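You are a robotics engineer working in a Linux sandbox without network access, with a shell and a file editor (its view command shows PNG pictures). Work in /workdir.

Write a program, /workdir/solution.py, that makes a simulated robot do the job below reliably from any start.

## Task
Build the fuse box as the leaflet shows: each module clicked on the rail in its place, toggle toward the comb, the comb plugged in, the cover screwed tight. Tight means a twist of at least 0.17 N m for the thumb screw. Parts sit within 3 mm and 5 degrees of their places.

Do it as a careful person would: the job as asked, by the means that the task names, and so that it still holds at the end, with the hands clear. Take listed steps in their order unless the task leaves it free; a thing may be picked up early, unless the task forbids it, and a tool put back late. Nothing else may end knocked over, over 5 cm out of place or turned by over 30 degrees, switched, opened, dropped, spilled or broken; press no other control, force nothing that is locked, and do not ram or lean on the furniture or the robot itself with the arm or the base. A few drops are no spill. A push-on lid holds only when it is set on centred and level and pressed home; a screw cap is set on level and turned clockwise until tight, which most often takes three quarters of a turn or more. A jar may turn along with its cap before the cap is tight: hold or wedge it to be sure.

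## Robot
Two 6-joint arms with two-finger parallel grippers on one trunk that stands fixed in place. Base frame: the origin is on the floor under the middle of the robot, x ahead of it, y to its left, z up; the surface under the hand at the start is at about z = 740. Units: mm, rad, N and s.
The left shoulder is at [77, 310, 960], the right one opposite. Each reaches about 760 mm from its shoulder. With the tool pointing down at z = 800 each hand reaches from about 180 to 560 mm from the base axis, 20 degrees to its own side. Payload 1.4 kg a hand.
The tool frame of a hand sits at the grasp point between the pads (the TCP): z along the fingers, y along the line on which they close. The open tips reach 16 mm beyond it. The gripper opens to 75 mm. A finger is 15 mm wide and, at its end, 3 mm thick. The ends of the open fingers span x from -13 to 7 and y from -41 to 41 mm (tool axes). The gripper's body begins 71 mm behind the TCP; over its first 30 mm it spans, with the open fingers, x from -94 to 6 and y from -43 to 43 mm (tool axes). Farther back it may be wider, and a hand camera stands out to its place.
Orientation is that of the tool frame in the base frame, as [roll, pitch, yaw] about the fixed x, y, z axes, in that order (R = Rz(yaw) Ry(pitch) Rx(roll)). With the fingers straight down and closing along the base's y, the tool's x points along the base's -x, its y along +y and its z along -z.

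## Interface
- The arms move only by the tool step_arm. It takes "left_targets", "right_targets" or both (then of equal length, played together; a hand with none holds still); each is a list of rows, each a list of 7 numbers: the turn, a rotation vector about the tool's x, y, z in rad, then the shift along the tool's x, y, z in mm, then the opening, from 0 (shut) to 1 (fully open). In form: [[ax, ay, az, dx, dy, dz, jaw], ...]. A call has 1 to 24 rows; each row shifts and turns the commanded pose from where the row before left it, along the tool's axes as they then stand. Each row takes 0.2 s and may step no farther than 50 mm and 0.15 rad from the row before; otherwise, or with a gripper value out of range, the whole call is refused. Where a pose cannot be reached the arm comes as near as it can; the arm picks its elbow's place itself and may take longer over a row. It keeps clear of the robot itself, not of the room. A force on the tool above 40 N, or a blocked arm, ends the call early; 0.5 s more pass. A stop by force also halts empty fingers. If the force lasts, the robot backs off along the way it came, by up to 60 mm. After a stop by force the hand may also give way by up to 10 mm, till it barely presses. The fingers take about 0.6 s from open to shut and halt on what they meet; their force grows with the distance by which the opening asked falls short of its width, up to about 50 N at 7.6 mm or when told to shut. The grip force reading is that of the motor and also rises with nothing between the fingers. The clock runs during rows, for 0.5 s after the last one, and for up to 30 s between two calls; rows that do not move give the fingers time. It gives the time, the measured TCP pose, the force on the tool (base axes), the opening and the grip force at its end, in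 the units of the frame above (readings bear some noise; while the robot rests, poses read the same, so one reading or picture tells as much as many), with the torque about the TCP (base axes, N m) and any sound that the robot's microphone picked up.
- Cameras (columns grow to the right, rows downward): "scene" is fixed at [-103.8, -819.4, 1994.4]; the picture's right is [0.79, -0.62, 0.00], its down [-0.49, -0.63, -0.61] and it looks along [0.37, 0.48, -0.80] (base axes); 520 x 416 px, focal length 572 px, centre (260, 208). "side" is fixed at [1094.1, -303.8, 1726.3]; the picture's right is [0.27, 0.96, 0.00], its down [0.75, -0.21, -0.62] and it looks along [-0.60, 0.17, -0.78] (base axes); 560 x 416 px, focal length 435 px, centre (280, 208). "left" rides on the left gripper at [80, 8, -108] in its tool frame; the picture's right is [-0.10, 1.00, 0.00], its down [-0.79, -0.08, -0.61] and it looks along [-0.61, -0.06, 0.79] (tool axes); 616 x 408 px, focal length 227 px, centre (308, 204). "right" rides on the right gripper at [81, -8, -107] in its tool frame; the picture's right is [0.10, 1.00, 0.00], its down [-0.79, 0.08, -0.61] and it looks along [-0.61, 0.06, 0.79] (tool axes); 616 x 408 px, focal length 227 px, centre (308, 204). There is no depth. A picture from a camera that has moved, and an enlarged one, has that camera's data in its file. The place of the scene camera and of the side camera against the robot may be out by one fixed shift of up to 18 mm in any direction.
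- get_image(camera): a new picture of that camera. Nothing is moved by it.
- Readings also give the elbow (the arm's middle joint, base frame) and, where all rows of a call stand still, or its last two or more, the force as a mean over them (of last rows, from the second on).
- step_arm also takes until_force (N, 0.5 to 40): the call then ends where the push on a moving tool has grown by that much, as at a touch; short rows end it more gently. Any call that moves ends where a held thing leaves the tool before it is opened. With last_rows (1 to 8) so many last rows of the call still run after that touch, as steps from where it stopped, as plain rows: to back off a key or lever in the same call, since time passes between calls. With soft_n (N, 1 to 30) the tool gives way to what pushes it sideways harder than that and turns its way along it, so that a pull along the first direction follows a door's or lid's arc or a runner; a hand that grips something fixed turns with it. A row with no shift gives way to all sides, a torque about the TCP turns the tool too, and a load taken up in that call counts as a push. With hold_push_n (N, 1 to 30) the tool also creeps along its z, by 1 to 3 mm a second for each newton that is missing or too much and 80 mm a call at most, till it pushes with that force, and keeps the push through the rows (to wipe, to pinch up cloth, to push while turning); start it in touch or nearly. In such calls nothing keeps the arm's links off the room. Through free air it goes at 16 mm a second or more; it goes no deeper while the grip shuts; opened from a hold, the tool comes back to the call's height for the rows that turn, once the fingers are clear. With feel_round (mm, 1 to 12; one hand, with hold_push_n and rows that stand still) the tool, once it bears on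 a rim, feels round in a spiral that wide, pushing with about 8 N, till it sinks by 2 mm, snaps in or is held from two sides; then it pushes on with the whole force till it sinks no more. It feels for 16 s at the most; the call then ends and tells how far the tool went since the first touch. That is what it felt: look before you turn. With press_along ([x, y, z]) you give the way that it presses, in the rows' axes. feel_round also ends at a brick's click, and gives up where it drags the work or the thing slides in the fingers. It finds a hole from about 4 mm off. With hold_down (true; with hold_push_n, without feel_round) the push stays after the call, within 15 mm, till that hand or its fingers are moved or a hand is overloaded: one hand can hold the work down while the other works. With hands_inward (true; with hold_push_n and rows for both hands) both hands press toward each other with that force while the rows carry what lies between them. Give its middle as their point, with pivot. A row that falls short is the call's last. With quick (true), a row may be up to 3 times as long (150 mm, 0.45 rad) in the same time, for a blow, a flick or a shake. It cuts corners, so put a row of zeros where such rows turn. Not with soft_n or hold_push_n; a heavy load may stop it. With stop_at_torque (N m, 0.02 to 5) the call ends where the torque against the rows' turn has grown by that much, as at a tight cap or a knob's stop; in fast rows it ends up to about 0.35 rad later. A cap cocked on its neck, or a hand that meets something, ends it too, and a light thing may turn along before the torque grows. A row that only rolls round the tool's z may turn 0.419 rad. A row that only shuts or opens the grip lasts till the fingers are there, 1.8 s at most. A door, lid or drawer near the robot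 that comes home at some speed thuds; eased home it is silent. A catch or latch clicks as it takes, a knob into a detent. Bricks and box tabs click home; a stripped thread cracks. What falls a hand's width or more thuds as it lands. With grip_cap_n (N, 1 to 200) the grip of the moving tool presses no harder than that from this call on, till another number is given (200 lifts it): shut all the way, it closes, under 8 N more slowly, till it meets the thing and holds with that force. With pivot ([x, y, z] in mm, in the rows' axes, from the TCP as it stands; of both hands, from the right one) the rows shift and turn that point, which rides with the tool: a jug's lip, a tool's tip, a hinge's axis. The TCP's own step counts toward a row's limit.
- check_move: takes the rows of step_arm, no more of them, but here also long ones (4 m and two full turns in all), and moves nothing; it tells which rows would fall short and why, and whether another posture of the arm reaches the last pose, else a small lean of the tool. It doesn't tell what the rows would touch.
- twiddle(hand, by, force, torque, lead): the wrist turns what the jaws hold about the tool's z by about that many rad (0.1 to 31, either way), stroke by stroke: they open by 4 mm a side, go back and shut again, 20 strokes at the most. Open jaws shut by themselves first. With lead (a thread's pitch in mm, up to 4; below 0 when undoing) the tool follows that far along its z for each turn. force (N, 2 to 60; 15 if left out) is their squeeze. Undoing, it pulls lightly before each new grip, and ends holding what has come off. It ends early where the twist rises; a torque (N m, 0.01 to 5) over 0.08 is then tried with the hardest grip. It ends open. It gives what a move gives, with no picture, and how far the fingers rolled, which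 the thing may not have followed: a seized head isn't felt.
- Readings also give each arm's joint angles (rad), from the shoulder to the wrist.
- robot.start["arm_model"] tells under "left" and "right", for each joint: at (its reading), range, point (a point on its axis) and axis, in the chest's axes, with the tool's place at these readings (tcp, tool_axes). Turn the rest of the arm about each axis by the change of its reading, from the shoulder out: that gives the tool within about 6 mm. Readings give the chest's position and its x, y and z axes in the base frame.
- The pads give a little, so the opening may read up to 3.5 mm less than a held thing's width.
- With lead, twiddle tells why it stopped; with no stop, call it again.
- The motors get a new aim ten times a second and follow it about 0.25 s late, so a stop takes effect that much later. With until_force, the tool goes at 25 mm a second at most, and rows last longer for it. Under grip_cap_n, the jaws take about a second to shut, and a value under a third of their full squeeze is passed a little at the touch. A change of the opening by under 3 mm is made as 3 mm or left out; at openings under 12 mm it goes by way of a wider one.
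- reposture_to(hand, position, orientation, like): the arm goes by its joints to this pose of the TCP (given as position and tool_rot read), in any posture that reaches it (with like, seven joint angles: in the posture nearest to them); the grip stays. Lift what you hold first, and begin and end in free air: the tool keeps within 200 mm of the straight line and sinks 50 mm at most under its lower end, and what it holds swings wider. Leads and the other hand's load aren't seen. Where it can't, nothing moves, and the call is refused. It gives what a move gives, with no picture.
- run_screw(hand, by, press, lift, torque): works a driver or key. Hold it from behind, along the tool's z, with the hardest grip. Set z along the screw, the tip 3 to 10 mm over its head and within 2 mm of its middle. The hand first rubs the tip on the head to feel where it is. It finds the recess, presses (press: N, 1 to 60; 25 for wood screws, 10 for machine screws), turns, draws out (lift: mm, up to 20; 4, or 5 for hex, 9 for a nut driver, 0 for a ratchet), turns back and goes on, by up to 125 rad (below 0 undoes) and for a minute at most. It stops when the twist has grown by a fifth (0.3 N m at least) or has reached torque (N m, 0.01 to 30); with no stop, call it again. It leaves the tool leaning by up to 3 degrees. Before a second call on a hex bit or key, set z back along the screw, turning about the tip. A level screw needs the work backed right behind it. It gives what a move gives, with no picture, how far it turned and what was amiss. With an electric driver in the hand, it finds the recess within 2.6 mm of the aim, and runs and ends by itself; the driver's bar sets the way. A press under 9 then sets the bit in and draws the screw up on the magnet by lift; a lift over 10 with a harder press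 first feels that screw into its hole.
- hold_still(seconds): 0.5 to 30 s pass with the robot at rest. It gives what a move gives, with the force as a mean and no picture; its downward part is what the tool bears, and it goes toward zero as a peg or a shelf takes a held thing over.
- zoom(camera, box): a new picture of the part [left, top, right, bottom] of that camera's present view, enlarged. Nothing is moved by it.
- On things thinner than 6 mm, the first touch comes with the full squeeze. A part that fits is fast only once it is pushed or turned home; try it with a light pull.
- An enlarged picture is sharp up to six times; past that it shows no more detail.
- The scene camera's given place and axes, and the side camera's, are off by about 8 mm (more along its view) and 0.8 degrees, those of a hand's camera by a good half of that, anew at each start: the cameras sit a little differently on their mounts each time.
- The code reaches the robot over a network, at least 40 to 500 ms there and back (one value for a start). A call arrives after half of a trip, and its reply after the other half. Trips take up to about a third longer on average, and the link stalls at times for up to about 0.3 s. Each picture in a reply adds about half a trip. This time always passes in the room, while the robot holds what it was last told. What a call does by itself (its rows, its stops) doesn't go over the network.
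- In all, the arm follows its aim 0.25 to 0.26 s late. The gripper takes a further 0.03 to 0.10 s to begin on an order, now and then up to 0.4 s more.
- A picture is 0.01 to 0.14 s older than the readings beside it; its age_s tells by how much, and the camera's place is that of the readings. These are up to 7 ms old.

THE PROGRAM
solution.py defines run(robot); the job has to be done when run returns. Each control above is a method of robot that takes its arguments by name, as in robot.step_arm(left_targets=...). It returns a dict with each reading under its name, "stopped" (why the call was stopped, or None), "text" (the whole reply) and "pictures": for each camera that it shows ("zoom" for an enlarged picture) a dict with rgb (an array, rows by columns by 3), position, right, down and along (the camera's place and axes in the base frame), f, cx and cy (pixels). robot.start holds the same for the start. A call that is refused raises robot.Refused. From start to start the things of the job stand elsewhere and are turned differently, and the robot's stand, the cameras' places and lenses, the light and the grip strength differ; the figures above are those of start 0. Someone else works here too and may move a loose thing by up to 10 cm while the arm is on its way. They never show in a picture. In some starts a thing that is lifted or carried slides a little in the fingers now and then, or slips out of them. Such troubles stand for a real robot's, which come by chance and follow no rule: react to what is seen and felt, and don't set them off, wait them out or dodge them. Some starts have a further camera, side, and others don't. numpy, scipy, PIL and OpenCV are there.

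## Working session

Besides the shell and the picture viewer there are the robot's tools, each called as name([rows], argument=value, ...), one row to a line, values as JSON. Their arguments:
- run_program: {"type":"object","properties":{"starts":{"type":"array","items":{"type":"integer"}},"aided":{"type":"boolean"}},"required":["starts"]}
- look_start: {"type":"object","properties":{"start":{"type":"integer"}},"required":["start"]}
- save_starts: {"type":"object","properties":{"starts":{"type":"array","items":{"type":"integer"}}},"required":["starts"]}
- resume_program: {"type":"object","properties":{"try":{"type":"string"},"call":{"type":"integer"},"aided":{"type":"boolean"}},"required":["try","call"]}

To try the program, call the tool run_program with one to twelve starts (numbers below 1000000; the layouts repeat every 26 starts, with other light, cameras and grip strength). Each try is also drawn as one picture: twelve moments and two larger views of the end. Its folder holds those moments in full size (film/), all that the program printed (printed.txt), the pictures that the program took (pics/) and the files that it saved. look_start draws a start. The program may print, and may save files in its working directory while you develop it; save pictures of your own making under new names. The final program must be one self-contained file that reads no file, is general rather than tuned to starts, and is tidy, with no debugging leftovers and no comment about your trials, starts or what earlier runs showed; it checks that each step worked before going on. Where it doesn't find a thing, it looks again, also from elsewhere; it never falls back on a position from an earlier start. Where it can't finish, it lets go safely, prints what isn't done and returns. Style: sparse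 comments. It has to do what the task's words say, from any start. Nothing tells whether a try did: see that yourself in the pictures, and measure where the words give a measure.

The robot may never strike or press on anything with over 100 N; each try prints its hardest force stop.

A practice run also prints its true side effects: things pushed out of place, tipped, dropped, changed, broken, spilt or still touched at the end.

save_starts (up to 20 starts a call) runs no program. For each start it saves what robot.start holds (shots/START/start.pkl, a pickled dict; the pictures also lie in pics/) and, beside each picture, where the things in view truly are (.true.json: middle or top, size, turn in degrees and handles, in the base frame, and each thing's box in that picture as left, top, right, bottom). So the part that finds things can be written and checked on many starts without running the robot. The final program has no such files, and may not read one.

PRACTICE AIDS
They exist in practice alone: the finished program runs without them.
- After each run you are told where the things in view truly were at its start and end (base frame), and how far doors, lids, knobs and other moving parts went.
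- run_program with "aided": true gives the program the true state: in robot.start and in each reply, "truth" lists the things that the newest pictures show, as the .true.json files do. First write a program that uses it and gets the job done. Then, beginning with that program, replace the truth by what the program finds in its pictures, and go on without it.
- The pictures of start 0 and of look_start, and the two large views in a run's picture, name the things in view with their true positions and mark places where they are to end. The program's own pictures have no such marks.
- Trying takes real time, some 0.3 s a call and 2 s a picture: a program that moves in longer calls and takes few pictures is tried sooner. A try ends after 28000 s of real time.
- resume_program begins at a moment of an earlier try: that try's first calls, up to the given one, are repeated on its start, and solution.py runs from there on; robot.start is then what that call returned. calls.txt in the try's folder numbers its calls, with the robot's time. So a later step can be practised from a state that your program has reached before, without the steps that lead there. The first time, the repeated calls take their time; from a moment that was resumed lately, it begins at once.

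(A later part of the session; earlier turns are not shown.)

```bash
cd /workdir/w/src; cat i_build.py
```

```text
from h_job import *

# ---------------------------------------------------------------- the job

class Job(Mover):
    PUSHES = (8, 13, 18, 22, 26, 30)
    TWIST = 0.32
    surveyed, reviews, doubted = False, 0, ()

    def sight(self, arm):
        """Looks at the held part and its place. Returns the tool pose that would put it there."""
        thing = arm.part
        goal = (self.box_under_cover(arm) if thing is self.scene.cover else self.box_under_part(arm)) @ thing.goal
        if thing.shape is SCREW:
            held = arm.T @ arm.grasp
            goal[:3, :3] = swing(held[:3, 2], goal[:3, 2]) @ held[:3, :3]
        return min((goal @ S @ inv(arm.grasp) for S in thing.spins), key=lambda T: gap(T, arm.T)[1])

    def box_under_part(self, arm):
        scene, thing = self.scene, arm.part
        wide = arm.look()
        B = scene.see_box(wide)
        if B is None:
            raise Trouble("the box was not seen")
        both = np.vstack([apply(T, thing.shape.corners) for T in (B @ thing.goal, arm.T @ arm.grasp)])
        view = arm.look(both, 14, 1.8 if thing.shape is SCREW else 3.0)
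        scene.see_held(view)
        seen = Guess(scene.box.T, 2.0, 0.3, apply(thing.goal, thing.shape.middle), B)
        fit([(v, scene.assembly, seen, scene.loose(1.0)) for v in (wide, view)], 2)
        snap(view, [(scene.assembly, seen.T, scene.loose(1.0))], "sight")
        return seen.T

    def box_under_cover(self, arm):
        """The held cover hides the box, but for the modules that show dimly through its window."""
        scene = self.scene
        wide, view = arm.look(), arm.look(apply(arm.T @ arm.grasp, WINDOW), 14, 3.0)
        scene.see_held(wide)
        held = Guess(arm.T @ arm.grasp, 1.0, 0.4, WINDOW.mean(axis=0))
        fit([(v, COVER, held, []) for v in (wide, view)], 2)
        arm.grasp = inv(arm.T) @ held.T
        light = view.sample(view.project(apply(held.T, np.linspace(WINDOW[0], WINDOW[-1], 60)[5:-5, None]))).max(axis=-1)
        view.balance(view.gains * np.clip(140 / np.percentile(light, 80), 1, 3.5))
        others, found = scene.loose(1.0), []
        for mm in (3, 9):
            seen = Guess(scene.box.T, 4, (0.5, 0.5, 0.8), (0, RAIL_Y, SEAT + NOSE))
            for reach in (mm, 2):
                fit([(view, scene.assembly, seen, others)], reach)
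            found.append((agreement(view, scene.assembly, seen.T, others), seen.T))
        (score, count), B = max(found, key=lambda f: f[0])
        print("under cover", score, count, np.percentile(light, 80), held.offset() * [1, 1, 1, 57, 57, 57], seen.offset() * [1, 1, 1, 57, 57, 57])
        snap(view, [(scene.assembly, B, others), (COVER, held.T, [])], "sight")
        if score < 0.3 or count < 40:
            raise Trouble("the box was not seen under the cover")
        return B

    @staticmethod
    def miss(arm, goal):
        """Where the held part is against its place: shift and turn in base axes."""
        return pose_error(arm.T @ arm.grasp, goal @ arm.grasp)

    def align(self, arm, goal, height, aside=(0, 0, 0), tolerance=0.6, arc=0.0):
        """Brings the held part to a height over its place, by sight. Returns the tool pose that puts it there."""
        lift = arm.arc(arc) @ shift(z=height) @ shift(*self.scene.box.T[:3, :3] @ aside)
        deg = min(0.6, 50 / arm.part.shape.radius) if arm.part.shape is not SCREW else 1.5
        for _ in range(4):
            arm.settle(lift @ goal, tolerance, 1.0, deg, arm.grasp[:3, 3], tries=4)
            self.check_hold(arm)
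            goal = self.sight(arm)
            miss = self.miss(arm, arm.nearest(lift @ goal, arm.grasp[:3, 3]))
            print("aligned", height, miss * [1, 1, 1, 57, 57, 57])
            if np.abs(miss[:2]).max() < 1.6 * tolerance and miss[2] > -3 and np.abs(miss[3:]).max() < 1.7 * deg * DEG:
                break
        if np.abs(miss[:3]).max() > 4.5:
            raise Trouble(f"the {arm.part.name} could not be lined up with its place")
        return goal

    def approach(self, step, height, aside=(0, 0, 0)):
        arm = step.arm
        self.park(self.other(arm))
        self.travel(arm, shift(z=height + 30) @ step.end @ inv(arm.grasp), exact=True)
        if not self.see_grip(arm):
            raise Trouble(f"the {arm.part.name} is held the wrong way round")
        goal = self.sight(arm)
        above = shift(z=height + 1) @ shift(*self.scene.box.T[:3, :3] @ aside) @ goal
        if np.linalg.norm((above - arm.T)[:2, 3]) > 30:
            raise Trouble("the box has been moved")
        if gap(shift(z=29) @ above, arm.T)[0] > 7:
            self.slide(arm, shift(z=29) @ above, 8)
        self.creep(arm, above, 8)
        return goal

    def feed(self, arm, goal, rim, bottom=-3.0):
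        """Lowers the held part in short steps until it is borne. Returns its height over its place."""
        wanted = self.miss(arm, goal)[2]
        while wanted > bottom:
            wanted -= 2.5
            arm.follow(arm.line(shift(z=wanted) @ goal, 3), free=wanted > rim)
            self.check_hold(arm)
            print("  feed", wanted, self.miss(arm, goal) * [1, 1, 1, 57, 57, 57], arm.force)
            if self.miss(arm, goal)[2] > wanted + 5:
                break
        return self.miss(arm, goal)[2]

    def press(self, arm, forces):
        """Pushes down ever harder until something clicks. Returns whether it did."""
        base, arm.heard = arm.aim, ""
        for force in forces:
            stop = arm.push(-force * Z, base)
            print("  press", force, self.miss(arm, self.scene.box.T @ arm.part.goal @ inv(arm.grasp))[:3], arm.force)
            if stop or arm.heard:
                break
        if not stop:
            arm.send([base])
        return bool(arm.heard)

    def enter(self, arm, goal, rim, depth, ways=(Y, -Y, X, -X), click=False):
        """Gets the held part past the rim of its place, down to a depth or until it clicks. Where it stays on the rim, tries beside."""
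        for k, aside in enumerate([0 * Y, 0 * Y] + [mm * way for mm in (0.8, 1.5) for way in ways]):
            goal = self.align(arm, goal, rim, aside, 0.5, 3.0)
            arm.dip(5.5)
            print("  dip", aside, self.miss(arm, goal) * [1, 1, 1, 57, 57, 57], arm.force)
            if self.feed(arm, goal, rim) > min(depth, rim - 2.5):
                if self.press(arm, (3, 6)) and click:
                    return goal
                goal = self.sight(arm)
                print("  stuck", self.miss(arm, goal) * [1, 1, 1, 57, 57, 57])
            height = self.miss(arm, goal)[2]
            if click and height < (rim + 1 if k else depth) and self.press(arm, self.PUSHES):
                return goal
            if not click and height < depth:
                return goal
            self.slide(arm, shift(z=rim + 5) @ goal, 3)
            if click and self.miss(arm, goal)[2] < rim:
                self.feed(arm, goal, rim)
                if self.press(arm, self.PUSHES):
                    return goal
        raise Trouble(f"the {arm.part.name} would not go into its place")

    def locate(self, arm, thing, B, guesses):
        """Fits a part near its place in the box. Returns how well it shows, and its shift and turn from that place."""
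        others = self.scene.loose(1.0, [thing]) + [(self.scene.assembly, B, 0.0)]
        view = arm.look(apply(B @ thing.goal, thing.shape.corners), 25, 1.6 if thing.shape is SCREW else 3)
        found = []
        for T in guesses:
            guess = Guess(T, (0.8, 0.8, 3) if thing.shape is SCREW else 3, 2, thing.shape.middle)
            fit([(view, thing.shape, guess, others)], 4)
            found.append((agreement(view, thing.shape, guess.T, others)[0], guess.T))
        score, thing.T = max(found, key=lambda f: f[0])
        middle = shift(*thing.shape.middle)
        off = min((pose_error(thing.T @ middle, B @ thing.goal @ S @ middle) for S in thing.spins), key=lambda e: np.linalg.norm(e[3:]))
        if -6 < off[2] < 0:  # it cannot lie deeper than its seat, and one view tells depth poorly
            ray = thing.middle - view.eye.T[:3, 3]
            off[:3] -= ray * off[2] / ray[2]
        print("inspect", thing.name, score, off * [1, 1, 1, 57, 57, 57])
        snap(view, [(thing.shape, thing.T, others)], "inspect")
        return score, off[:3], np.linalg.norm(off[3:5 if thing.shape is SCREW else 6])

    def see_box(self, arm):
        B = self.scene.see_box(arm.look(apply(self.scene.box.T, BOX.corners), 30))
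        if B is None:
            raise Trouble("the box was not seen")
        return B

    def inspect(self, arm, thing, mm=2.6):
        """Checks by sight that a part sits in its place, and counts it as fitted if so."""
        self.scene.seat(thing, False)
        B = self.see_box(arm)
        score, off, angle = self.locate(arm, thing, B, (B @ thing.goal, thing.T))
        if score < 0.25 and not thing.fast:
            thing.lose(thing.T)
        if score < 0.25 or np.linalg.norm(off) > mm or angle > 4 * DEG:
            raise Trouble(f"the {thing.name} does not sit in its place")
        self.scene.seat(thing)

    def review(self, thing):
        """Checks a part once more, from a new point of view each time."""
        self.reviews += 1
        thing.T = self.scene.box.T @ thing.goal
        arm = self.free_arm(thing.middle)
        self.park(self.other(arm))
        self.travel(arm, self.vantage(arm, thing.middle, (0, 50, -50)[self.reviews % 3], 190 + 1.2 * thing.shape.radius), 40)
        self.inspect(arm, thing, 3.0)

    def fit_bar(self, step):
        arm, thing, rim = step.arm, step.arm.part, SOCKET_TOP - FLOOR
        goal = self.enter(arm, self.approach(step, rim + 4), rim, 4)
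        self.press(arm, (5, 10))
        self.release(arm, 8)
        self.inspect(arm, thing)

    def fit_module(self, step):
        """Comes down a little clear of the neighbour, closes up to it and clicks the module on the rail."""
        arm, thing, rim = step.arm, step.arm.part, RAIL_TOP - SEAT
        if thing is self.scene.module:
            goal = self.approach(step, 26, 2.5 * X)
        else:
            goal = self.align(arm, self.approach(step, 85, 3 * X), 83, 3 * X, 1.0)
            self.creep(arm, shift(z=26) @ shift(*2.5 * self.scene.box.T[:3, 0]) @ goal, 6)
        goal = self.align(arm, goal, 25)
        self.creep(arm, shift(z=rim + 5) @ goal, 3)
        self.enter(arm, goal, rim, rim - 0.6, (Y, -Y), click=True)
        thing.fast = True
        self.release(arm, 8)
        self.inspect(arm, thing)

    def fit_comb(self, step):
        arm, thing = step.arm, step.arm.part
        goal = self.enter(arm, self.approach(step, PIN_HOLE + 6), PIN_HOLE + 0.5, 3.5)
        self.press(arm, (5, 10))
        self.release(arm, 8)
        self.inspect(arm, thing)

    def fit_cover(self, step):
        arm, thing, rim = step.arm, step.arm.part, WALL_TOP - step.arm.part.goal[2, 3]
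        goal = self.align(arm, self.approach(step, 56), 56, tolerance=2.6)
        self.creep(arm, shift(z=19) @ goal, 6)
        goal = self.align(arm, goal, 18, tolerance=1.0)
        self.enter(arm, goal, rim, 3)
        self.release(arm, 8, 70)
        self.travel(arm, self.vantage(arm, self.scene.box.middle, 0, 380, 10))
        self.inspect(arm, thing, 3.0)

    def fit_screw(self, step):
        arm, thing = step.arm, step.arm.part
        goal = self.enter(arm, self.approach(step, SHAFT + 6), SHAFT, SHAFT - 5)
        self.press(arm, (4,))
        self.release(arm, 14)
        self.tighten(thing)

    @staticmethod
    def stroke(arm, point):
        """Tool poses over a point that roll the hand clockwise through most of its range."""
        T = pointing(point, heading(point - arm.kin.points[0]) / DEG, 0, 0)
        middle = arm.kin.inverse(T)[0][5] - arm.offset[5]
        return np.array([T @ turn(Z * (middle + angle)) for angle in np.linspace(-1.82, 1.82, 29)])

    def twist(self, arm, tools):
        """Rolls the gripped knob through tool poses. Returns the clockwise twist that the motors then give, or None without a hold."""
        stop = arm.follow([arm.kin.reach(T, arm.offset) for T in tools], free=False)
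        if not 21 < arm.width < 27: print("knob width", arm.width)
        if stop:
            arm.grip(42)
        return float(arm.reply[arm.name + "_moment"][2]) if 20 < arm.width < 28 else None

    def regrip(self, arm, tools, force):
        """Lets go of the knob, rolls back through tool poses and takes hold again."""
        arm.grip(42)
        arm.resync(arm.aim)
        if arm.follow([arm.kin.reach(shift(z=2) @ T, arm.offset) for T in tools]):
            raise Trouble("the arm was stopped")
        arm.settle(tools[-1], 1.2, 1.5, 1.5, tries=3)
        arm.grip(0, grip_cap_n=force)

    def tighten(self, thing):
        """Runs a screw down with a grip so light that it slips once the screw is home, then tightens it.
        The twist is counted beyond what the motors give while the screw still runs freely."""
        scene, grip = self.scene, (0, 0, SHAFT + 22.5)
        place = apply(scene.box.T @ thing.goal, grip)
        arm = max(self.arms, key=lambda a: a.kin.inverse(self.stroke(a, place), a.offset)[1].min())
        self.park(self.other(arm))
        self.travel(arm, shift(z=28) @ self.stroke(arm, place)[14], 42, True)
        B, off = self.see_screw(arm, thing)
        if not thing.fast and (off is None or not 2 < off[2] < 9.5):
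            thing.lose(thing.T)
            raise Trouble("the thumb screw does not stand in its hole")
        thing.fast = True
        tools = self.stroke(arm, apply(B @ thing.goal, grip) + (0 if off is None else off * [0.5, 0.5, 0]))
        self.creep(arm, shift(z=2) @ tools[14], 6)
        idle, tight, misses = [self.twist_in_air(arm, tools)], False, 0
        for k in range(18):
            self.regrip(arm, tools[::-1], 9)
            felt = [self.twist(arm, tools[1:21]), self.twist(arm, tools[21:])]
            print("stroke", k, felt, np.median(idle) * 100, pose_error(arm.T, tools[-1])[:3], arm.width)
            if None in felt:
                misses += 1
            elif np.mean(felt) < np.median(idle) + 0.07 and k < 13:
                idle += felt
            else:
                tight = self.twist_hard(arm, tools, np.median(idle))
            if tight or misses > 3:
                break
        arm.relax()
        arm.grip(42)
        self.slide(arm, shift(z=40) @ arm.T, 6)
        if tight:
            return self.inspect(arm, thing, 4.0)
        off = self.see_screw(arm, thing)[1]
        thing.fast = misses <= 3 if off is None else off[2] < 3.3
        raise Trouble("the thumb screw would not get tight")

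    def see_screw(self, arm, thing):
        """The pose of the box, and the shift of a screw from its tight place, or None if it is not in its hole."""
        B = self.see_box(arm)
        score, off, _ = self.locate(arm, thing, B, [shift(z=z) @ B @ thing.goal for z in (0, 3, 6)])
        return B, off if score > 0.25 and np.linalg.norm(off[:2]) < 4.5 else None

    def twist_hard(self, arm, tools, idle):
        """Turns with a firm grip, in small steps. Returns whether the screw is tight."""
        self.regrip(arm, tools[:15:-1], 24)
        for before, tool in zip(tools[16:], tools[17:]):
            twist = self.twist(arm, [blend(before, tool, 0.5), tool])
            print("  firm", twist and (twist - idle) * 100, pose_error(arm.T, tool)[:3])
            if twist is None or twist - idle > self.TWIST:
                return twist is not None
        return False

    def twist_in_air(self, arm, tools):
        """What the joints' friction alone makes the twist read."""
        arm.follow([arm.kin.reach(shift(z=2) @ T, arm.offset) for T in tools[15:]])
        return float(arm.reply[arm.name + "_moment"][2])

    def back_off(self, arm):
        """Draws a hand out from among things: a held part straight up, empty fingers back first."""
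        arm.resync(arm.motors)
        arm.relax()
        if arm.part and arm.pinch is None:
            self.put_down(arm)
        if not arm.part and 1.5 < arm.width and arm.jaw < arm.width - 3:
            arm.grip(min(75, arm.width + 10))
        for k in range(8):
            if self.planner.room(arm, arm.q, self.planner.obstacles(arm)) > 16:
                break
            may_click = arm.part in [self.scene.module] + self.scene.breakers
            try:
                move = self.slide if arm.part and not may_click else self.creep
                move(arm, shift(z=16) @ arm.T if arm.part or k > 1 else arm.T @ shift(z=-16), 5)
            except Trouble:
                if arm.part and may_click:
                    self.release(arm, 8)

    def find_box(self):
        """Makes sure of where the box stands."""
        scene = self.scene
        arm = self.free_arm(scene.box.middle)
        self.park(self.other(arm))
        self.travel(arm, self.vantage(arm, scene.box.middle, 0, 380))
        if scene.see_box(arm.look(), 25) is None:
            views, last = self.scans(self.SCANS, [arm]), scene.box.T
            scene.box.T = None
            scene.detect_box(views)
            if scene.box.T is None:
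                scene.box.T = last
                raise Trouble("the box was not found")
            scene.calibration.forget_box()
            scene.calibrate(views)

    def install(self, thing):
        scene = self.scene
        if not any(arm.part for arm in self.arms):
            self.station_box()
        if thing.fast:
            return self.tighten(thing) if thing in scene.screws else self.review(thing)
        if thing is scene.screws[0] and all(t.T is not None for t in scene.screws) and not self.holder(thing):
            if thing.middle[1] < scene.screws[1].middle[1]:
                self.swap(thing)
        step = self.bring(thing)
        if thing in scene.bars:
            self.fit_bar(step)
        elif thing in scene.screws:
            self.fit_screw(step)
        elif thing is scene.comb:
            self.fit_comb(step)
        elif thing is scene.cover:
            self.fit_cover(step)
        else:
            self.fit_module(step)

    def recover(self):
        """After a mishap: gets the hands clear, and looks whether the box and what lies loose in it have moved."""
        scene = self.scene
        for arm in sorted(self.arms, key=lambda a: a.part is None):
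            self.back_off(arm)
        if scene.box.T is not None:
            self.find_box()
            self.doubted = [t for t in scene.bars + [scene.comb] if t.seated and not scene.cover.seated]

    def next_step(self):
        """Does the next step of the leaflet. Returns False once none is left."""
        scene = self.scene
        if not self.surveyed:
            self.survey()
            self.surveyed = True
        thing = next((t for t in scene.parts if not t.seated), None)
        for arm in self.arms:
            if arm.part not in (None, thing):
                self.put_down(arm)
        if thing is scene.cover and thing.T is not None and clearance([(COVER, scene.place_of(thing))], [(BOX, scene.box.T)], 9) < 9:
            self.doubted = ()
        if thing is scene.cover and self.doubted and not self.holder(thing):
            self.review(self.doubted.pop())
        elif thing:
            self.install(thing)
        return thing is not None

    def build(self):
        """Fits the parts in the leaflet's order, and tries again after a mishap."""
        mishaps, shaken = collections.Counter(), False
        while max(mishaps.values(), default=0) < 8:
            stage = sum(t.seated for t in self.scene.parts)
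            self.planner.mishaps = mishaps[stage]
            try:
                if shaken:
                    shaken = False
                    self.recover()
                if not self.next_step():
                    return
            except Exception as why:
                if not isinstance(why, Trouble): print("TROUBLE crash", __import__("traceback").format_exc())
                print(f"TROUBLE Trying again: {why}.")
                mishaps[stage] += 1
                shaken = True

    def finish(self):
        """Puts down what is still held, takes the hands clear and tells what is not done."""
        for action, arm in itertools.product((self.put_down, self.back_off, self.park), self.arms):
            try:
                if arm.part or action != self.put_down:
                    action(arm)
            except Exception as why:
                print(f"TROUBLE While finishing: {why}.")
        left = [t.name for t in self.scene.parts if not t.seated]
        print("Not done: " + ", ".join(left) + "." if left else "The fuse box is built.")


def run(robot):
    job = Job(robot)
    job.build()
    job.finish()
```

```bash
cd /workdir/w/src; sed -n 1,330p f_scene.py
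```

```text
from e_arm import *

# ---------------------------------------------------------------- what is where

ANY_WAY = ([rot(X * a * DEG) @ rot(Y * b * DEG) for a in range(-90, 91, 30) for b in np.linspace(0, 360, 1 + int(11.9 * math.cos(a * DEG)), False)],
           [rot(X * a * DEG) for a in (25, 50, 70, 115, 150)])
LENGTHWISE = (0, -9, 9, -18, 18, -27, 27, -36, 36)  # the cover's long edges fit anywhere along its length


class Thing:
    """mark: a paint that gives it away, where that lies, and its least and greatest area;
    rests: the ways it can lie, as turns about x and y, likeliest first; spins: its symmetry about z;
    twin: the axis of a half turn after which it looks much the same; goal: its place in the box."""

    def __init__(self, name, shape, mark=None, rests=((0, 0),), spins=1, twin=None, goal=None, weight=0.0):
        self.name, self.shape, self.mark, self.goal, self.weight = name, shape, mark, goal, weight
        self.rests = [rot(X * a * DEG) @ rot(Y * b * DEG) for a, b in rests]
        self.spins = [turn(Z * 2 * math.pi * k / spins) for k in range(spins)]
        self.twin = None if twin is None else turn(twin * math.pi, shape.middle)
        self.T, self.last, self.fast, self.seated, self.shunned = None, None, False, False, []

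    def lose(self, T):
        self.T, self.last = None, apply(T, self.shape.middle)

    def turns(self, rest):
        """Distinct orientations in one way of lying, a few millimetres apart."""
        full = 2 * math.pi / (len(self.spins) if abs(rest[2, 2]) > 0.99 else 1)
        steps = math.ceil(full / max(7 * DEG, min(30 * DEG, 9 / self.shape.radius)))
        return [rot(Z * full * k / steps) @ rest for k in range(steps)]

    @property
    def middle(self):
        return apply(self.T, self.shape.middle)

    def resting(self, R, xy, level=TABLE):
        middle = R @ self.shape.middle
        return pose((xy[0] - middle[0], xy[1] - middle[1], level - (self.shape.corners @ R[2]).min()), R)

    def reversal(self, view, T, others=()):
        """How much darker a view is where the part's black pieces would be if it were turned round."""
        if self.twin is None:
            return 0.0
        uv = view.project(apply(T, self.shape.corners))
        grid = np.stack(np.meshgrid(*np.linspace(uv.min(axis=0), uv.max(axis=0), 48).T), axis=-1).reshape(-1, 2)
        grid = grid[view.inside(grid)]
        if not len(grid):
            return 0.0
        rays, black = view.rays(grid), []
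        for U in (T, T @ self.twin):
            back = inv(U) @ view.eye.T
            depth, paint, _ = self.shape.cast(back[:3, 3], rays @ back[:3, :3].T, faces=True)
            black.append((paint == PAINT["black"]) & ~view.hidden(rays / np.maximum(depth, 1e-4)[:, None], others))
        light = view.sample(grid[:, None])[:, 0].max(axis=1) + 15
        own, turned = light[black[0] & ~black[1]], light[black[1] & ~black[0]]
        if min(len(own), len(turned)) < 4:
            return 0.0
        return math.log(np.median(own) / np.median(turned)) * min(1.0, min(len(own), len(turned)) / 25)

    def is_reversed(self, view, T, others=()):
        return self.reversal(view, T, others) > 0.3

    def flattened(self, T):
        """The pose turned to lie flat, if it nearly does."""
        up = max((R[2] @ S[:3, :3] for R in self.rests for S in self.spins), key=lambda v: v @ T[2, :3])
        if angle_between(up, T[2, :3]) > 11 * DEG:
            return None
        return turn(rotvec(swing(T[:3, :3] @ up, Z)), apply(T, self.shape.middle)) @ T


class Calibration:
    """Kalman filter over the joint offsets and camera tilts of both arms, with the box as the landmark."""

    SPREAD = np.array([15, 30, 30, 40, 30, 40, 6, 6, 6]) / 1000
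    JITTER = np.array([1.5, 1.5, 2.0, 2.0, 2.0, 2.0]) / 1000

    def __init__(self, arms, box):
        self.arms, self.box = arms, box
        self.P = np.diag(np.concatenate([self.SPREAD, self.SPREAD, [0, 0, 0]]) ** 2)
        self.forget_box()

    def forget(self, first, spread):
        part = slice(first, first + len(spread))
        self.P[part], self.P[:, part] = 0, 0
        self.P[part, part] = np.diag(spread) ** 2

    def forget_box(self):
        self.forget(18, [80, 80, 0.5])

    def slopes(self, view, point):
        """How a point that is fixed to the camera moves with each unknown of its arm."""
        places, axes, T = view.arm.kin.chain(view.joints + view.arm.offset)
        places, axes = np.vstack([places] + [T[:3, 3]] * 3), np.vstack([axes, T[:3, :3].T])
        return np.vstack([np.cross(axes, point - places).T, axes.T])

    def doubt(self, view, point):
        own = 9 * self.arms.index(view.arm)
        J = self.slopes(view, point)[:3]
        return math.sqrt(np.trace(J @ self.P[own:own + 9, own:own + 9] @ J.T))

    def correct(self, view, seen, clear):
        """Takes in where a view shows the box. A surprise means that the box has moved or, failing that,
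        that the view is misread or, if it is clear, that the arm's offsets are wrong."""
        arm, box, own = view.arm, self.box, 9 * self.arms.index(view.arm)
        relative, about = inv(view.eye.T) @ seen.T, shift(*seen.about)
        self.P[own:own + 6, own:own + 6] += np.eye(6) * 0.0005 ** 2
        offset, mount, place, d = arm.offset, arm.mount, box.T, np.zeros(21)
        for k in range(3):
            T = view.eye.T @ relative @ about
            J, H = self.slopes(view, T[:3, 3]), np.zeros((6, 21))
            H[:, own:own + 9], H[[0, 1, 5], [18, 19, 20]] = -J, 1
            noise = seen.covariance + (J[:, :6] * self.JITTER ** 2) @ J[:, :6].T + np.diag([0.4] * 3 + [0.003] * 3) ** 2
            error = pose_error(T, box.T @ about) + H @ d
            S = np.linalg.inv(H @ self.P @ H.T + noise)
            if k == 0 and error @ S @ error / 6 > 12:
                print("surprise", math.sqrt(error @ S @ error / 6))
                kept = self.P.copy()
                self.forget_box()
                if error @ np.linalg.solve(H @ self.P @ H.T + noise, error) / 6 > 10:
                    self.P = kept
                    if not clear:
                        return
                    self.forget(own, 2 * self.SPREAD)
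                S = np.linalg.inv(H @ self.P @ H.T + noise)
            gain = self.P @ H.T @ S
            d = gain @ error
            arm.offset, arm.mount = offset + d[own:own + 6], turn(d[own + 6:own + 9]) @ mount
            box.T = shift(d[18], d[19]) @ turn(Z * d[20], apply(place, seen.about)) @ place
            arm.aim_view(view)
        other, d = self.arms[1 - own // 9], d[9 - own:18 - own]
        other.offset, other.mount = other.offset + d[:6], turn(d[6:]) @ other.mount
        self.P = self.P - gain @ H @ self.P
        self.P = (self.P + self.P.T) / 2


def levelled(T):
    return pose((*T[:2, 3], TABLE), rot(Z * heading(T[:3, 0])))


def edge_on(view, shape, T):
    """Whether a camera is too low over the cover to tell where it is."""
    return shape is COVER and apply(inv(T), view.eye.T[:3, 3])[2] < COVER_TOP + 30


def shifted_guesses(view, shape, T, mm, turns, others):
    """Poses near T, best first, that a coarse search over shifts and turns suggests."""
    middle = apply(T, shape.middle)
    finder = Finder(view, shape, middle, mm)
    found = [finder.slide(turn(Z * deg * DEG, middle) @ T, others) for deg in turns]
    return [T for _, T in sorted(found, key=lambda f: -f[0])]


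class Scene:
    def __init__(self, robot):
        self.arms = [Arm(robot, "left"), Arm(robot, "right")]
        self.box = Thing("box", BOX)
        self.boards = [Thing("breaker board", BREAKER_BOARD), Thing("cover board", COVER_BOARD)]
        self.bars = [Thing(c + " bar", BARS[c], (c, (0, 0, 18), 250, 3200), ((0, 0), (90, 0), (180, 0), (0, 90)), 2, X,
                           shift(e * SOCKET_X, SOCKET_Y, FLOOR)) for c, e in (("blue", -1), ("green", 1))]
        sides, ends = ((0, 90), (0, -90)), ((90, 0), (-90, 0))
        self.module = Thing("earth leakage module", MODULE, ("white", (0, 0, 32), 1200, 11000), sides + ((0, 0),) + ends,
                            twin=Z, goal=shift(-3 * PITCH, RAIL_Y, SEAT), weight=1.5)
        self.breakers = [Thing(c + " breaker", BREAKERS[c], (c, (0, 0, 66), 100, 2200), ((0, 0),) + sides + ends,
                               twin=Z, goal=shift((k - 1.5) * PITCH, RAIL_Y, SEAT), weight=0.8) for k, c in enumerate(RATINGS)]
        self.comb = Thing("comb", COMB, ("black", (0, -10, 17), 350, 3800), ((90, 0), (0, 0), (-133, 0), (35, 0)),
                          goal=shift(PITCH / 2, RAIL_Y + PIN_Y, SEAT + SHOULDER - PIN_HOLE))
        self.cover = Thing("cover", COVER, ("yellow", (-85, 56, COVER_TOP), 70, 600),
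                           goal=shift(0, 0, LID - COVER_TOP), weight=2.0)
        self.screws = [Thing("thumb screw", SCREW, ("black", (0, 0, 24), 170, 1000), ((0, 0), (180, 0), (90, 0)), 12,
                             goal=shift(e * POST_X, 0, LID - SHAFT)) for e in (-1, 1)]
        self.parts = self.bars + [self.module] + self.breakers + [self.comb, self.cover] + self.screws
        self.things = [self.box] + self.boards + self.parts
        self.calibration = Calibration(self.arms, self.box)
        self.assembly = BOX

    def place_of(self, thing):
        for arm in self.arms:
            if arm.part is thing:
                return arm.T @ arm.grasp
        return self.box.T @ thing.goal if thing.seated else thing.T

    def solids(self, without=(), swell=0.0):
        known = [t for t in self.things if t not in without and self.place_of(t) is not None]
        return [(t.shape, self.place_of(t), swell) for t in known] + [(TRUNK, np.eye(4), swell)]

    def seat(self, thing, seated=True):
        """Counts a part as belonging to the box, by which the box is then seen too."""
        thing.seated = seated
        solids = BOX.solids + [s.moved(t.goal) for t in self.parts if t.seated for s in t.shape.solids]
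        if self.cover.seated:
            solids = [s for s in solids if (np.abs(s.corners).max(axis=0) > (129, 84, LID - 1)).any()]
        self.assembly = Shape(solids)

    def loose(self, swell, without=()):
        return self.solids([self.box, *without] + [t for t in self.parts if t.seated], swell)

    def fit_box(self, view, T, mm, others):
        for reach in (mm, 4):
            guess = Guess(T, 20, 5, BOX.middle)
            fit([(view, self.assembly, guess, others)], reach)
            T = guess.T
        score, count = agreement(view, self.assembly, T, others)
        return score * (count > 60), guess

    def see_box(self, view, mm=6.0, least=0.35):
        """Fits the box in a view and updates the calibration. Returns the box's pose as that view shows it."""
        box, others = self.box, self.loose(2.0)
        best, seen = 0.0, None
        for mm in (max(mm, min(60, 2.5 * self.calibration.doubt(view, box.middle))), 45):
            tries = shifted_guesses(view, self.assembly, box.T, mm, (0, -4, 4), others)[:2] + [box.T] if mm > 9 else [box.T]
            best, seen = max([(best, seen)] + [self.fit_box(view, T, min(mm, 12), others) for T in tries], key=lambda f: f[0])
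            if best > 0.47:
                break
        if best < least:
            print("box not seen", best)
            return None
        relative = inv(view.eye.T) @ seen.T
        print("box", view.arm.name, round(best, 2), "off", pose_error(seen.T, box.T) * [1, 1, 1, 1000, 1000, 1000])
        self.calibration.correct(view, seen, best > 0.5)
        return view.eye.T @ relative

    def ground(self, points, margin=2.0):
        """The height of the table, a board or the box under each point."""
        floor = np.full(len(points), TABLE)
        inner = (COVER.high[:2], LID) if self.cover.seated else (COVER.high[:2] - 4, FLOOR)
        for thing, half, height in [(t, t.shape.high[:2], BOARD) for t in self.boards] + [(self.box, BOX.high[:2], BASE), (self.box, *inner)]:
            if thing.T is not None:
                floor[np.all(np.abs(apply(inv(thing.T), points)[:, :2]) < half - margin, axis=1)] = TABLE + height
        return floor

    def put_on_ground(self, thing):
        points = apply(thing.T, thing.shape.skin)
        sunk = (self.ground(points) - points[:, 2]).max()
        if abs(sunk) < 6:
            thing.T = shift(z=sunk) @ thing.T

    def sinking(self, thing, T):
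        """What counts against the pose of a screw that reaches into the ground: from above, both its ends look alike."""
        if thing.shape is not SCREW:
            return 0.0
        if self.cover.seated and any(gap(self.box.T @ screw.goal @ shift(z=5.5), T)[0] < 5 for screw in self.screws):
            return 0.0
        points = apply(T, SCREW.corners)
        return 0.04 * max(0.0, (self.ground(points, 8) - points[:, 2]).max() - 5)

    def dropped(self, thing, T, eye):
        """The pose moved along the line of sight until it rests on the table or a board."""
        ray, moved = apply(T, thing.shape.middle) - eye, T
        for _ in range(2):
            points = apply(moved, thing.shape.skin)
            floor = self.ground(points, 6) if thing in self.parts else TABLE
            moved = shift(*ray * (floor - points[:, 2]).max() / min(ray[2], -20)) @ moved
        return moved if abs(moved[2, 3] - T[2, 3]) < 18 else T

    def fit_resting(self, view, thing, T, mm, others):
        """Fits a thing that may lean, and takes it to lie flat unless that fits worse."""
        shape, eye, score = thing.shape, view.eye.T[:3, 3], 0.0
        if thing in self.parts:
            free = Guess(self.dropped(thing, T, eye), (15, 15, 4), (5, 5, 12), shape.middle)
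            fit([(view, shape, free, others)], mm)
            score, T, mm = agreement(view, shape, free.T, others)[0] - self.sinking(thing, free.T), free.T, 3
        flat = thing.flattened(T)
        if flat is not None:
            bound = Guess(self.dropped(thing, flat, eye), (15, 15, 2.5), (0.6, 0.6, 12), shape.middle)
            fit([(view, shape, bound, others)], mm)
            flat_score = agreement(view, shape, bound.T, others)[0] - self.sinking(thing, bound.T)
            if flat_score > score - 0.04:
                return flat_score, bound.T
        return score, T

    def fit_leaning(self, view, thing, T, others):
        """Fits a part closely; where it shows poorly, also tries whether it leans on an edge."""
        found = [self.fit_resting(view, thing, T, 3, others)]
        if found[0][0] < 0.55 and thing in self.parts and np.ptp(self.ground(apply(T, thing.shape.corners))) > 0:
            for axis in T[:3, :3].T[np.abs(T[2, :3]) < 0.7]:
                for deg in (-13, 13):
                    score, leaning = self.fit_resting(view, thing, turn(axis * deg * DEG, apply(T, thing.shape.middle)) @ T, 5, others)
                    found.append((score - 0.04, leaning))
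        return max(found, key=lambda f: f[0])

    def track(self, view, thing, mm=6.0):
        """Corrects the pose of a resting thing. Returns how well the view shows it there."""
        others = self.solids([thing], 1.0)
        if edge_on(view, thing.shape, thing.T):
            return 0.5
        tries = [thing.T] + (shifted_guesses(view, thing.shape, thing.T, mm, (0, -10, 10), others)[:2] if mm > 6 else [])
        score, T = max((self.fit_resting(view, thing, T, min(mm, 5), others) for T in tries), key=lambda f: f[0])
        if thing is self.cover:
            score, T = max((self.fit_resting(view, thing, T @ shift(x=x), 5, others) for x in LENGTHWISE), key=lambda f: f[0])
        score, T = self.fit_leaning(view, thing, T, others)
        if thing.is_reversed(view, T, others):
            score, T = self.fit_resting(view, thing, T @ thing.twin, 3, others)
        print("track", thing.name, round(score, 2), pose_error(T, thing.T)[:3], "z", round(apply(T, thing.shape.corners)[:, 2].min(), 1))
        if score > 0.3:
            thing.T = T
        return score

    def track_around(self, view, thing):
        """Corrects the poses of whatever lies close to a thing."""
        for near in self.boards + self.parts:
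            if near is not thing and near.T is not None and self.place_of(near) is near.T:
                if clearance([(near.shape, near.T)], [(thing.shape, thing.T)], 35) < 35:
                    others, shape = self.solids([near], 1.0), near.shape
                    guess = Guess(near.T, (8, 8, 4), (0.4, 0.4, 2), np.clip(apply(inv(near.T), thing.middle), shape.low, shape.high))
                    fit([(view, shape, guess, others)], 11)
                    score, count = agreement(view, shape, guess.T, others)
                    print("around", near.name, score, count, agreement(view, shape, near.T, others)[0], guess.offset()[:3])
                    snap(view, [(shape, guess.T, others)], "around " + near.name)
                    if count > 40 and score > max(0.28, agreement(view, shape, near.T, others)[0] + 0.05):
                        near.T = levelled(guess.T) if near in self.boards else guess.T
                        if near in self.parts:
                            self.put_on_ground(near)

    def see_held(self, view):
        """Corrects the pose of the part in the fingers."""
        arm = view.arm
        shape, own, others = arm.part.shape, copy.copy(view), [(self.assembly, inv(arm.T) @ self.box.T, 0.0)]
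        own.eye = Guess(arm.mount)
        if edge_on(own, shape, arm.grasp):
            return
        before = agreement(own, shape, arm.grasp, others)[0]
        found = [(before + 0.035, arm.grasp)]

        def attempt(T, mm, penalty):
            for reach in (mm, 2):
                guess = Guess(T, (mm, 0.7, mm), (1.5, 1.5 * mm, 1.5), apply(inv(T), (0, 0, 6)))
                fit([(own, shape, guess, others)], reach)
                T = guess.T
            found.append((agreement(own, shape, T, others)[0] - penalty, T))

        for mm, slid in ((3, 0), (8, 0), (6, 7), (6, 13)):
```

```bash
cd /workdir/w/src; sed -n 330,570p f_scene.py
```

```text
        for mm, slid in ((3, 0), (8, 0), (6, 7), (6, 13)):
            if not slid or max(f[0] for f in found) < 0.45:
                attempt(shift(*-slid * arm.T[2, :3]) @ arm.grasp, mm, (mm + 2 * slid) / 500)
        score, T = max(found, key=lambda f: f[0])
        for x in LENGTHWISE[1:] if shape is COVER and score < 0.62 else ():
            attempt(T @ shift(x=x), 5, 0.04)
        score, T = max(found, key=lambda f: f[0])
        print("held", arm.part.name, before, score, pose_error(T, arm.grasp) * [1, 1, 1, 57, 57, 57])
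        if score > 0.28:
            arm.grasp = T

    @staticmethod
    def see_offered(view, back, T, mm):
        """Fits a part that one hand holds out to the other, together with each hand's fingers in the other's view.
        Returns the score and the part's pose."""
        taker, giver, shape = view.arm, back.arm, back.arm.part.shape
        M, hand, tips = inv(giver.mount) @ giver.grasp, inv(giver.mount), fingers(taker.width)
        holder = Shape([s.moved(hand) for s in fingers(giver.width).solids])
        offer = Shape([s.moved(M) for s in shape.solids] + holder.solids)

        def sights(eye, part=None):
            back.eye, own, other = eye, [(PALM, eye.T @ hand, 2.0)], [(PALM, taker.T, 2.0)]
            held = [(shape, part.T if part else eye.T @ M, 1.0)]
            if part is None:
                return [(view, offer, eye, own), (back, tips, Guess(taker.T), held + other)]
            return [(view, shape, part, own + [(holder, eye.T, 1.0)]), (back, tips, Guess(taker.T), held + other),
                    (view, holder, eye, held + own), (back, shape, part, other + [(tips, taker.T, 1.0)])]

        def attempt(reaches, *guesses):
            for reach in reaches:
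                fit(sights(*guesses), reach)
            scores = [agreement(v, s, guess.T, others)[0] for v, s, guess, others in sights(*guesses)]
            return scores[0] + 0.5 * sum(scores[1:]), scores, [guess.T for guess in guesses]

        expected, about = T @ inv(M), apply(M, shape.middle)
        starts = [expected] + (shifted_guesses(view, offer, expected, mm, (0,), []) if mm > 6 else [])
        rigid = max((attempt((min(mm, 8), 3), Guess(expected, 5, 2, about, start)) for start in starts), key=lambda f: f[0])[2][0]
        found = [attempt((6, 2), Guess(rigid, 5, 2, about), Guess(rigid @ M, 6, 4, shape.middle, rigid @ shift(*depth * unit(about)) @ M))
                 for depth in (0, -7, 7, -14)]
        _, scores, (back.eye.T, seen) = max(found, key=lambda f: f[0])
        giver.grasp = giver.mount @ inv(back.eye.T) @ seen
        snap(view, [(shape, seen, []), (holder, back.eye.T, [])], "offered")
        snap(back, [(tips, taker.T, []), (shape, seen, [])], "offered")
        print("offered", *scores, pose_error(seen, T) * [1, 1, 1, 57, 57, 57], pose_error(seen, back.eye.T @ M) * [1, 1, 1, 57, 57, 57])
        return max(scores[0], min(scores[1:])), seen

    def search(self, view, thing, uv, mm, others, rests, level=TABLE + 6):
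        """For each way of lying, the best pose of a thing whose mark shows near a pixel, with its score."""
        shape, point, tries = thing.shape, thing.mark[1], []
        finder = Finder(view, shape, view.on_level(uv, level + point[2]), mm)
        for rank, rest in enumerate(rests):
            for R in thing.turns(rest):
                T = thing.resting(R, (0, 0), level)
                mark = apply(T, point)
                score, T = finder.slide(shift(*view.on_level(uv, mark[2]) - mark) @ T, others)
                tries.append((score, rank, T))
        tries.sort(key=lambda t: -t[0])
        found = []
        for rank in [r for r in range(len(rests)) if r < len(thing.rests) or r in list(dict.fromkeys(t[1] for t in tries))[:8]]:
            own = [T for score, r, T in tries if r == rank and score > max(0.04, (0.75 if rank else 0.55) * tries[0][0])]
            fits = [self.fit_resting(view, thing, T, np.clip(shape.radius / 8, 3, 14), others) for T in own[:2 if rank else 4]]
            for _, T in sorted(fits, key=lambda f: -f[0])[:1 if rank else 2]:
                score, T = self.fit_resting(view, thing, T, 3, others)
                if 0.2 < score < 0.45:
                    score, T = self.fit_leaning(view, thing, T, others)
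                found.append((score, 0.04 * min(rank, 2), T))
        return found

    def sightings(self, views, thing, others):
        """Patches that may be a thing's mark and that no known thing accounts for, the best seen first."""
        paint, point, least, most = thing.mark
        known = [(s, T, 3.0) for s, T, _ in others if s not in (BREAKER_BOARD, COVER_BOARD)]
        out = []
        for view in views:
            for uv, area in view.blobs(paint):
                p = view.on_level(uv, TABLE + 6 + point[2])
                scale, ray = view.scale(p), unit(p - view.eye.T[:3, 3])
                if not (120 < p[0] < 800 and abs(p[1]) < 740 and least < area / scale ** 2 < most):
                    continue
                if view.inside(uv) and not view.hidden(1.5 * apply(inv(view.eye.T), [p]), known)[0]:
                    rim = view.project(p + min(thing.shape.radius, 110) * np.array([X, -X, Y, -Y, 0.5 * Z, 0 * Z]))
                    shown = view.inside(rim) & ~view.hidden(view.rays(rim) * 400, [])
                    out.append((min(scale, 2.4) * ray[2] ** 2 * shown.mean() ** 2, view, uv, p))
        return sorted(out, key=lambda s: -s[0])

    @staticmethod
    def shown_at(view, thing, others, T=None):
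        """The pose of a thing as one view shows it."""
        guess = Guess(thing.T if T is None else T, (5, 5, 3), 0.8, thing.shape.middle)
        fit([(view, thing.shape, guess, others)], 7)
        return guess.T

    def support(self, views, thing, T, others):
        """How well all views together bear out a pose."""
        total, weight = 0.0, 0.35
        for view in views:
            outline = Outline(view, thing.shape, T, others)
            if outline.count > 15:
                score, count = agreement(view, thing.shape, self.shown_at(view, thing, others, T), others)
                share = min(1.0, count / 120) * min(1.0, view.scale(T[:3, 3]) / 1.7) * outline.shown
                share *= view.inside(view.project(apply(T, thing.shape.skin))).mean()
                total, weight = total + share * score, weight + share
        return total / weight - self.sinking(thing, T)

    def weigh(self, views, thing, found, others):
        """The pose among those found in one view that all views bear out best, with its score."""
        top = max((score for score, _, _ in found), default=0)
        return max([(self.support(views, thing, T, others) - penalty, T) for score, penalty, T in found
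                    if score > max(0.28, top - 0.1) and clearance([(thing.shape, shift(z=4) @ T)], others) > -5],
                   key=lambda f: f[0], default=(0.0, None))

    def accept(self, views, thing, score, T, others):
        if score > 0.2:
            thing.T = T
            if thing.twin is not None and sum(thing.reversal(view, self.shown_at(view, thing, others), others) for view in views) > 0.1:
                thing.T = thing.T @ thing.twin
        print("detect", thing.name, round(score, 2), T is not None and (apply(T, thing.shape.middle), T[2, :3]))
        return score

    def detect(self, views, thing, rests=None):
        """Finds a part in any of the views. Returns how well they show it."""
        others, best, tried = self.solids([thing], 1.0), (0.0, None), []
        for _, view, uv, p in self.sightings(views, thing, others)[:16]:
            near = [v for v, q in tried if np.linalg.norm(p - q) < 32]
            if view in near or len(near) > 2:
                continue
            tried.append((view, p))
            found = self.search(view, thing, uv, 16, others, rests or thing.rests)
            best = max(best, self.weigh(views, thing, found, others), key=lambda f: f[0])
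            if best[0] > 0.42:
                break
        return self.accept(views, thing, *best, others)

    def rummage(self, views, thing):
        """Finds a part that has fallen and may lie any way round, also in the box or on other things."""
        others = self.solids([thing], 1.0)
        best = (0.0, None) if thing.T is None else (self.support(views, thing, thing.T, others) + 0.02, thing.T)
        around = thing.last + np.array(list(itertools.product((-45, 0, 45), (-45, 0, 45), [0])))
        tops = [apply(T, s.corners)[:, 2].max() for s, T, _ in others if s is not TRUNK and s.distance(apply(inv(T), around * [1, 1, 0] + [0, 0, TABLE + 60]), 30).min() < 25]
        levels = [self.ground(around).max() + 5] + [top - 12 for top in [max(tops, default=0)] if top > self.ground(around).max() + 35]
        tries = [(view, uv, 20, TABLE + 10) for _, view, uv, _ in self.sightings(views, thing, others)[:3]]
        tries += [(view, view.project([*thing.last[:2], level + 15]), 85, level) for view in views[:3] for level in levels]
        for view, uv, mm, level in tries:
            if best[0] < 0.42 and view.inside(uv):
                found = self.search(view, thing, uv, mm, others, thing.rests + ANY_WAY[thing.shape is SCREW], level)
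                best = max(best, self.weigh(views, thing, found, others), key=lambda f: f[0])
        return self.accept(views, thing, *best, others)

    def recheck(self, view, near):
        """Forgets the loose parts near a place that a view should show and does not."""
        for thing in self.parts:
            if thing.T is not None and self.place_of(thing) is thing.T and not thing.fast:
                others = self.solids([thing], 1.0)
                outline = Outline(view, thing.shape, thing.T, others)
                if np.linalg.norm((thing.middle - near)[:2]) < 190 and outline.count > 50 and outline.shown > 0.5:
                    score = agreement(view, thing.shape, self.shown_at(view, thing, others), others)[0]
                    if score < 0.3 and self.track(view, thing, 12) < 0.3:
                        thing.lose(thing.T)

    def sweep(self, views, thing, near, facing, others):
        """The likeliest poses, view by view, of a large thing that stands on the table near a place."""
        near = np.array([*near[:2], TABLE + BOARD])
        for view in views:
            if view.inside(view.project(near), -100):
                finder = Finder(view, thing.shape, near, 50)
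                tries = [finder.slide(thing.resting(rot(Z * (facing + deg * DEG)), near[:2] + (x, y)), others)
                         for x, y, deg in itertools.product((-80, 0, 80), (-80, 0, 80), range(-20, 21, 5))]
                for _, T in sorted(tries, key=lambda f: -f[0])[:4]:
                    yield view, T

    def detect_box(self, views):
        best = 0.35
        for near in itertools.product((620, 400), (0, -200, 200)):
            for view, T in self.sweep(views, self.box, near, -math.pi / 2, []):
                score, guess = self.fit_box(view, T, 14, [])
                if score > best:
                    best, self.box.T = score, levelled(guess.T)
            if self.box.T is not None:
                break
        print("detect box", round(best, 2))

    def detect_board(self, views, board, near):
        others = self.solids([board], 1.0)
        found = [self.fit_resting(view, board, self.fit_resting(view, board, T, 14, others)[1], 5, others)
                 for view, T in self.sweep(views, board, near, heading(self.box.T[:3, 0]), others)]
        found = [(self.support(views, board, T, others), T) for _, T in sorted(found, key=lambda f: -f[0])[:6]]
        score, T = max(found, key=lambda f: f[0], default=(0, None))
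        if score > 0.15:
            board.T = levelled(T)
        print("detect", board.name, round(score, 2))

    def refine(self, views, thing):
        """Fits a known part anew in the view that shows it best."""
        others = self.solids([thing], 1.0)
        self.track(max(views, key=lambda v: Outline(v, thing.shape, thing.T, others, most=2000).count), thing)

    def balance(self, views):
        """Takes the colour cast out of each camera, by the white floor of the box."""
        floor = apply(self.box.T, list(itertools.product(range(-95, 96, 5), (-60, -50, -40, 15, 22), [FLOOR])))
        for arm in self.arms:
            own, colours = [v for v in views if v.arm is arm], [np.zeros((0, 3))]
            for view in own:
                uv = view.project(floor)
                uv = uv[view.inside(uv) & ~view.hidden(apply(inv(view.eye.T), floor), [])].astype(int)
                colours.append(view.rgb[uv[:, 1], uv[:, 0]])
            colours = np.vstack(colours)
            colours = colours[colours.max(axis=1) < 240]
            if len(colours) > 40:
                white = np.median(colours, axis=0)
                arm.gains = np.array([0.96, 1.005, 1.035]) * white.mean() / white
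            for view in own:
                view.balance(arm.gains)

    def calibrate(self, views):
        """Takes in the clearest sights of the box first, since a poor one may be a false fit."""
        waiting = list(views)
        for least in (0.47, 0.37):
            for view in list(waiting):
                view.arm.aim_view(view)
                if not view.inside(view.project(self.box.middle), -50) or self.see_box(view, 15, least) is not None:
                    waiting.remove(view)
        for view in views:
            view.arm.aim_view(view)

    def detect_all(self, views):
        """Looks for everything that is not yet known."""
        tall = [t for t in [self.cover] + self.breakers if t.T is None]
        for thing in tall:
            self.detect(views, thing, thing.rests[:1])
        for board, on_it in zip(self.boards, (self.breakers, [self.cover])):
            middles = [t.middle for t in on_it if t.T is not None]
            if board.T is None and middles:
                self.detect_board(views, board, np.mean(middles, axis=0) + 50 * (Y if len(on_it) == 1 else X))
        for thing in tall:
            if thing.T is not None:
                self.refine(views, thing)
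        for thing in self.parts:
            if thing.T is None:
                self.detect(views, thing, thing.rests[:2] if thing in self.bars else None)
```

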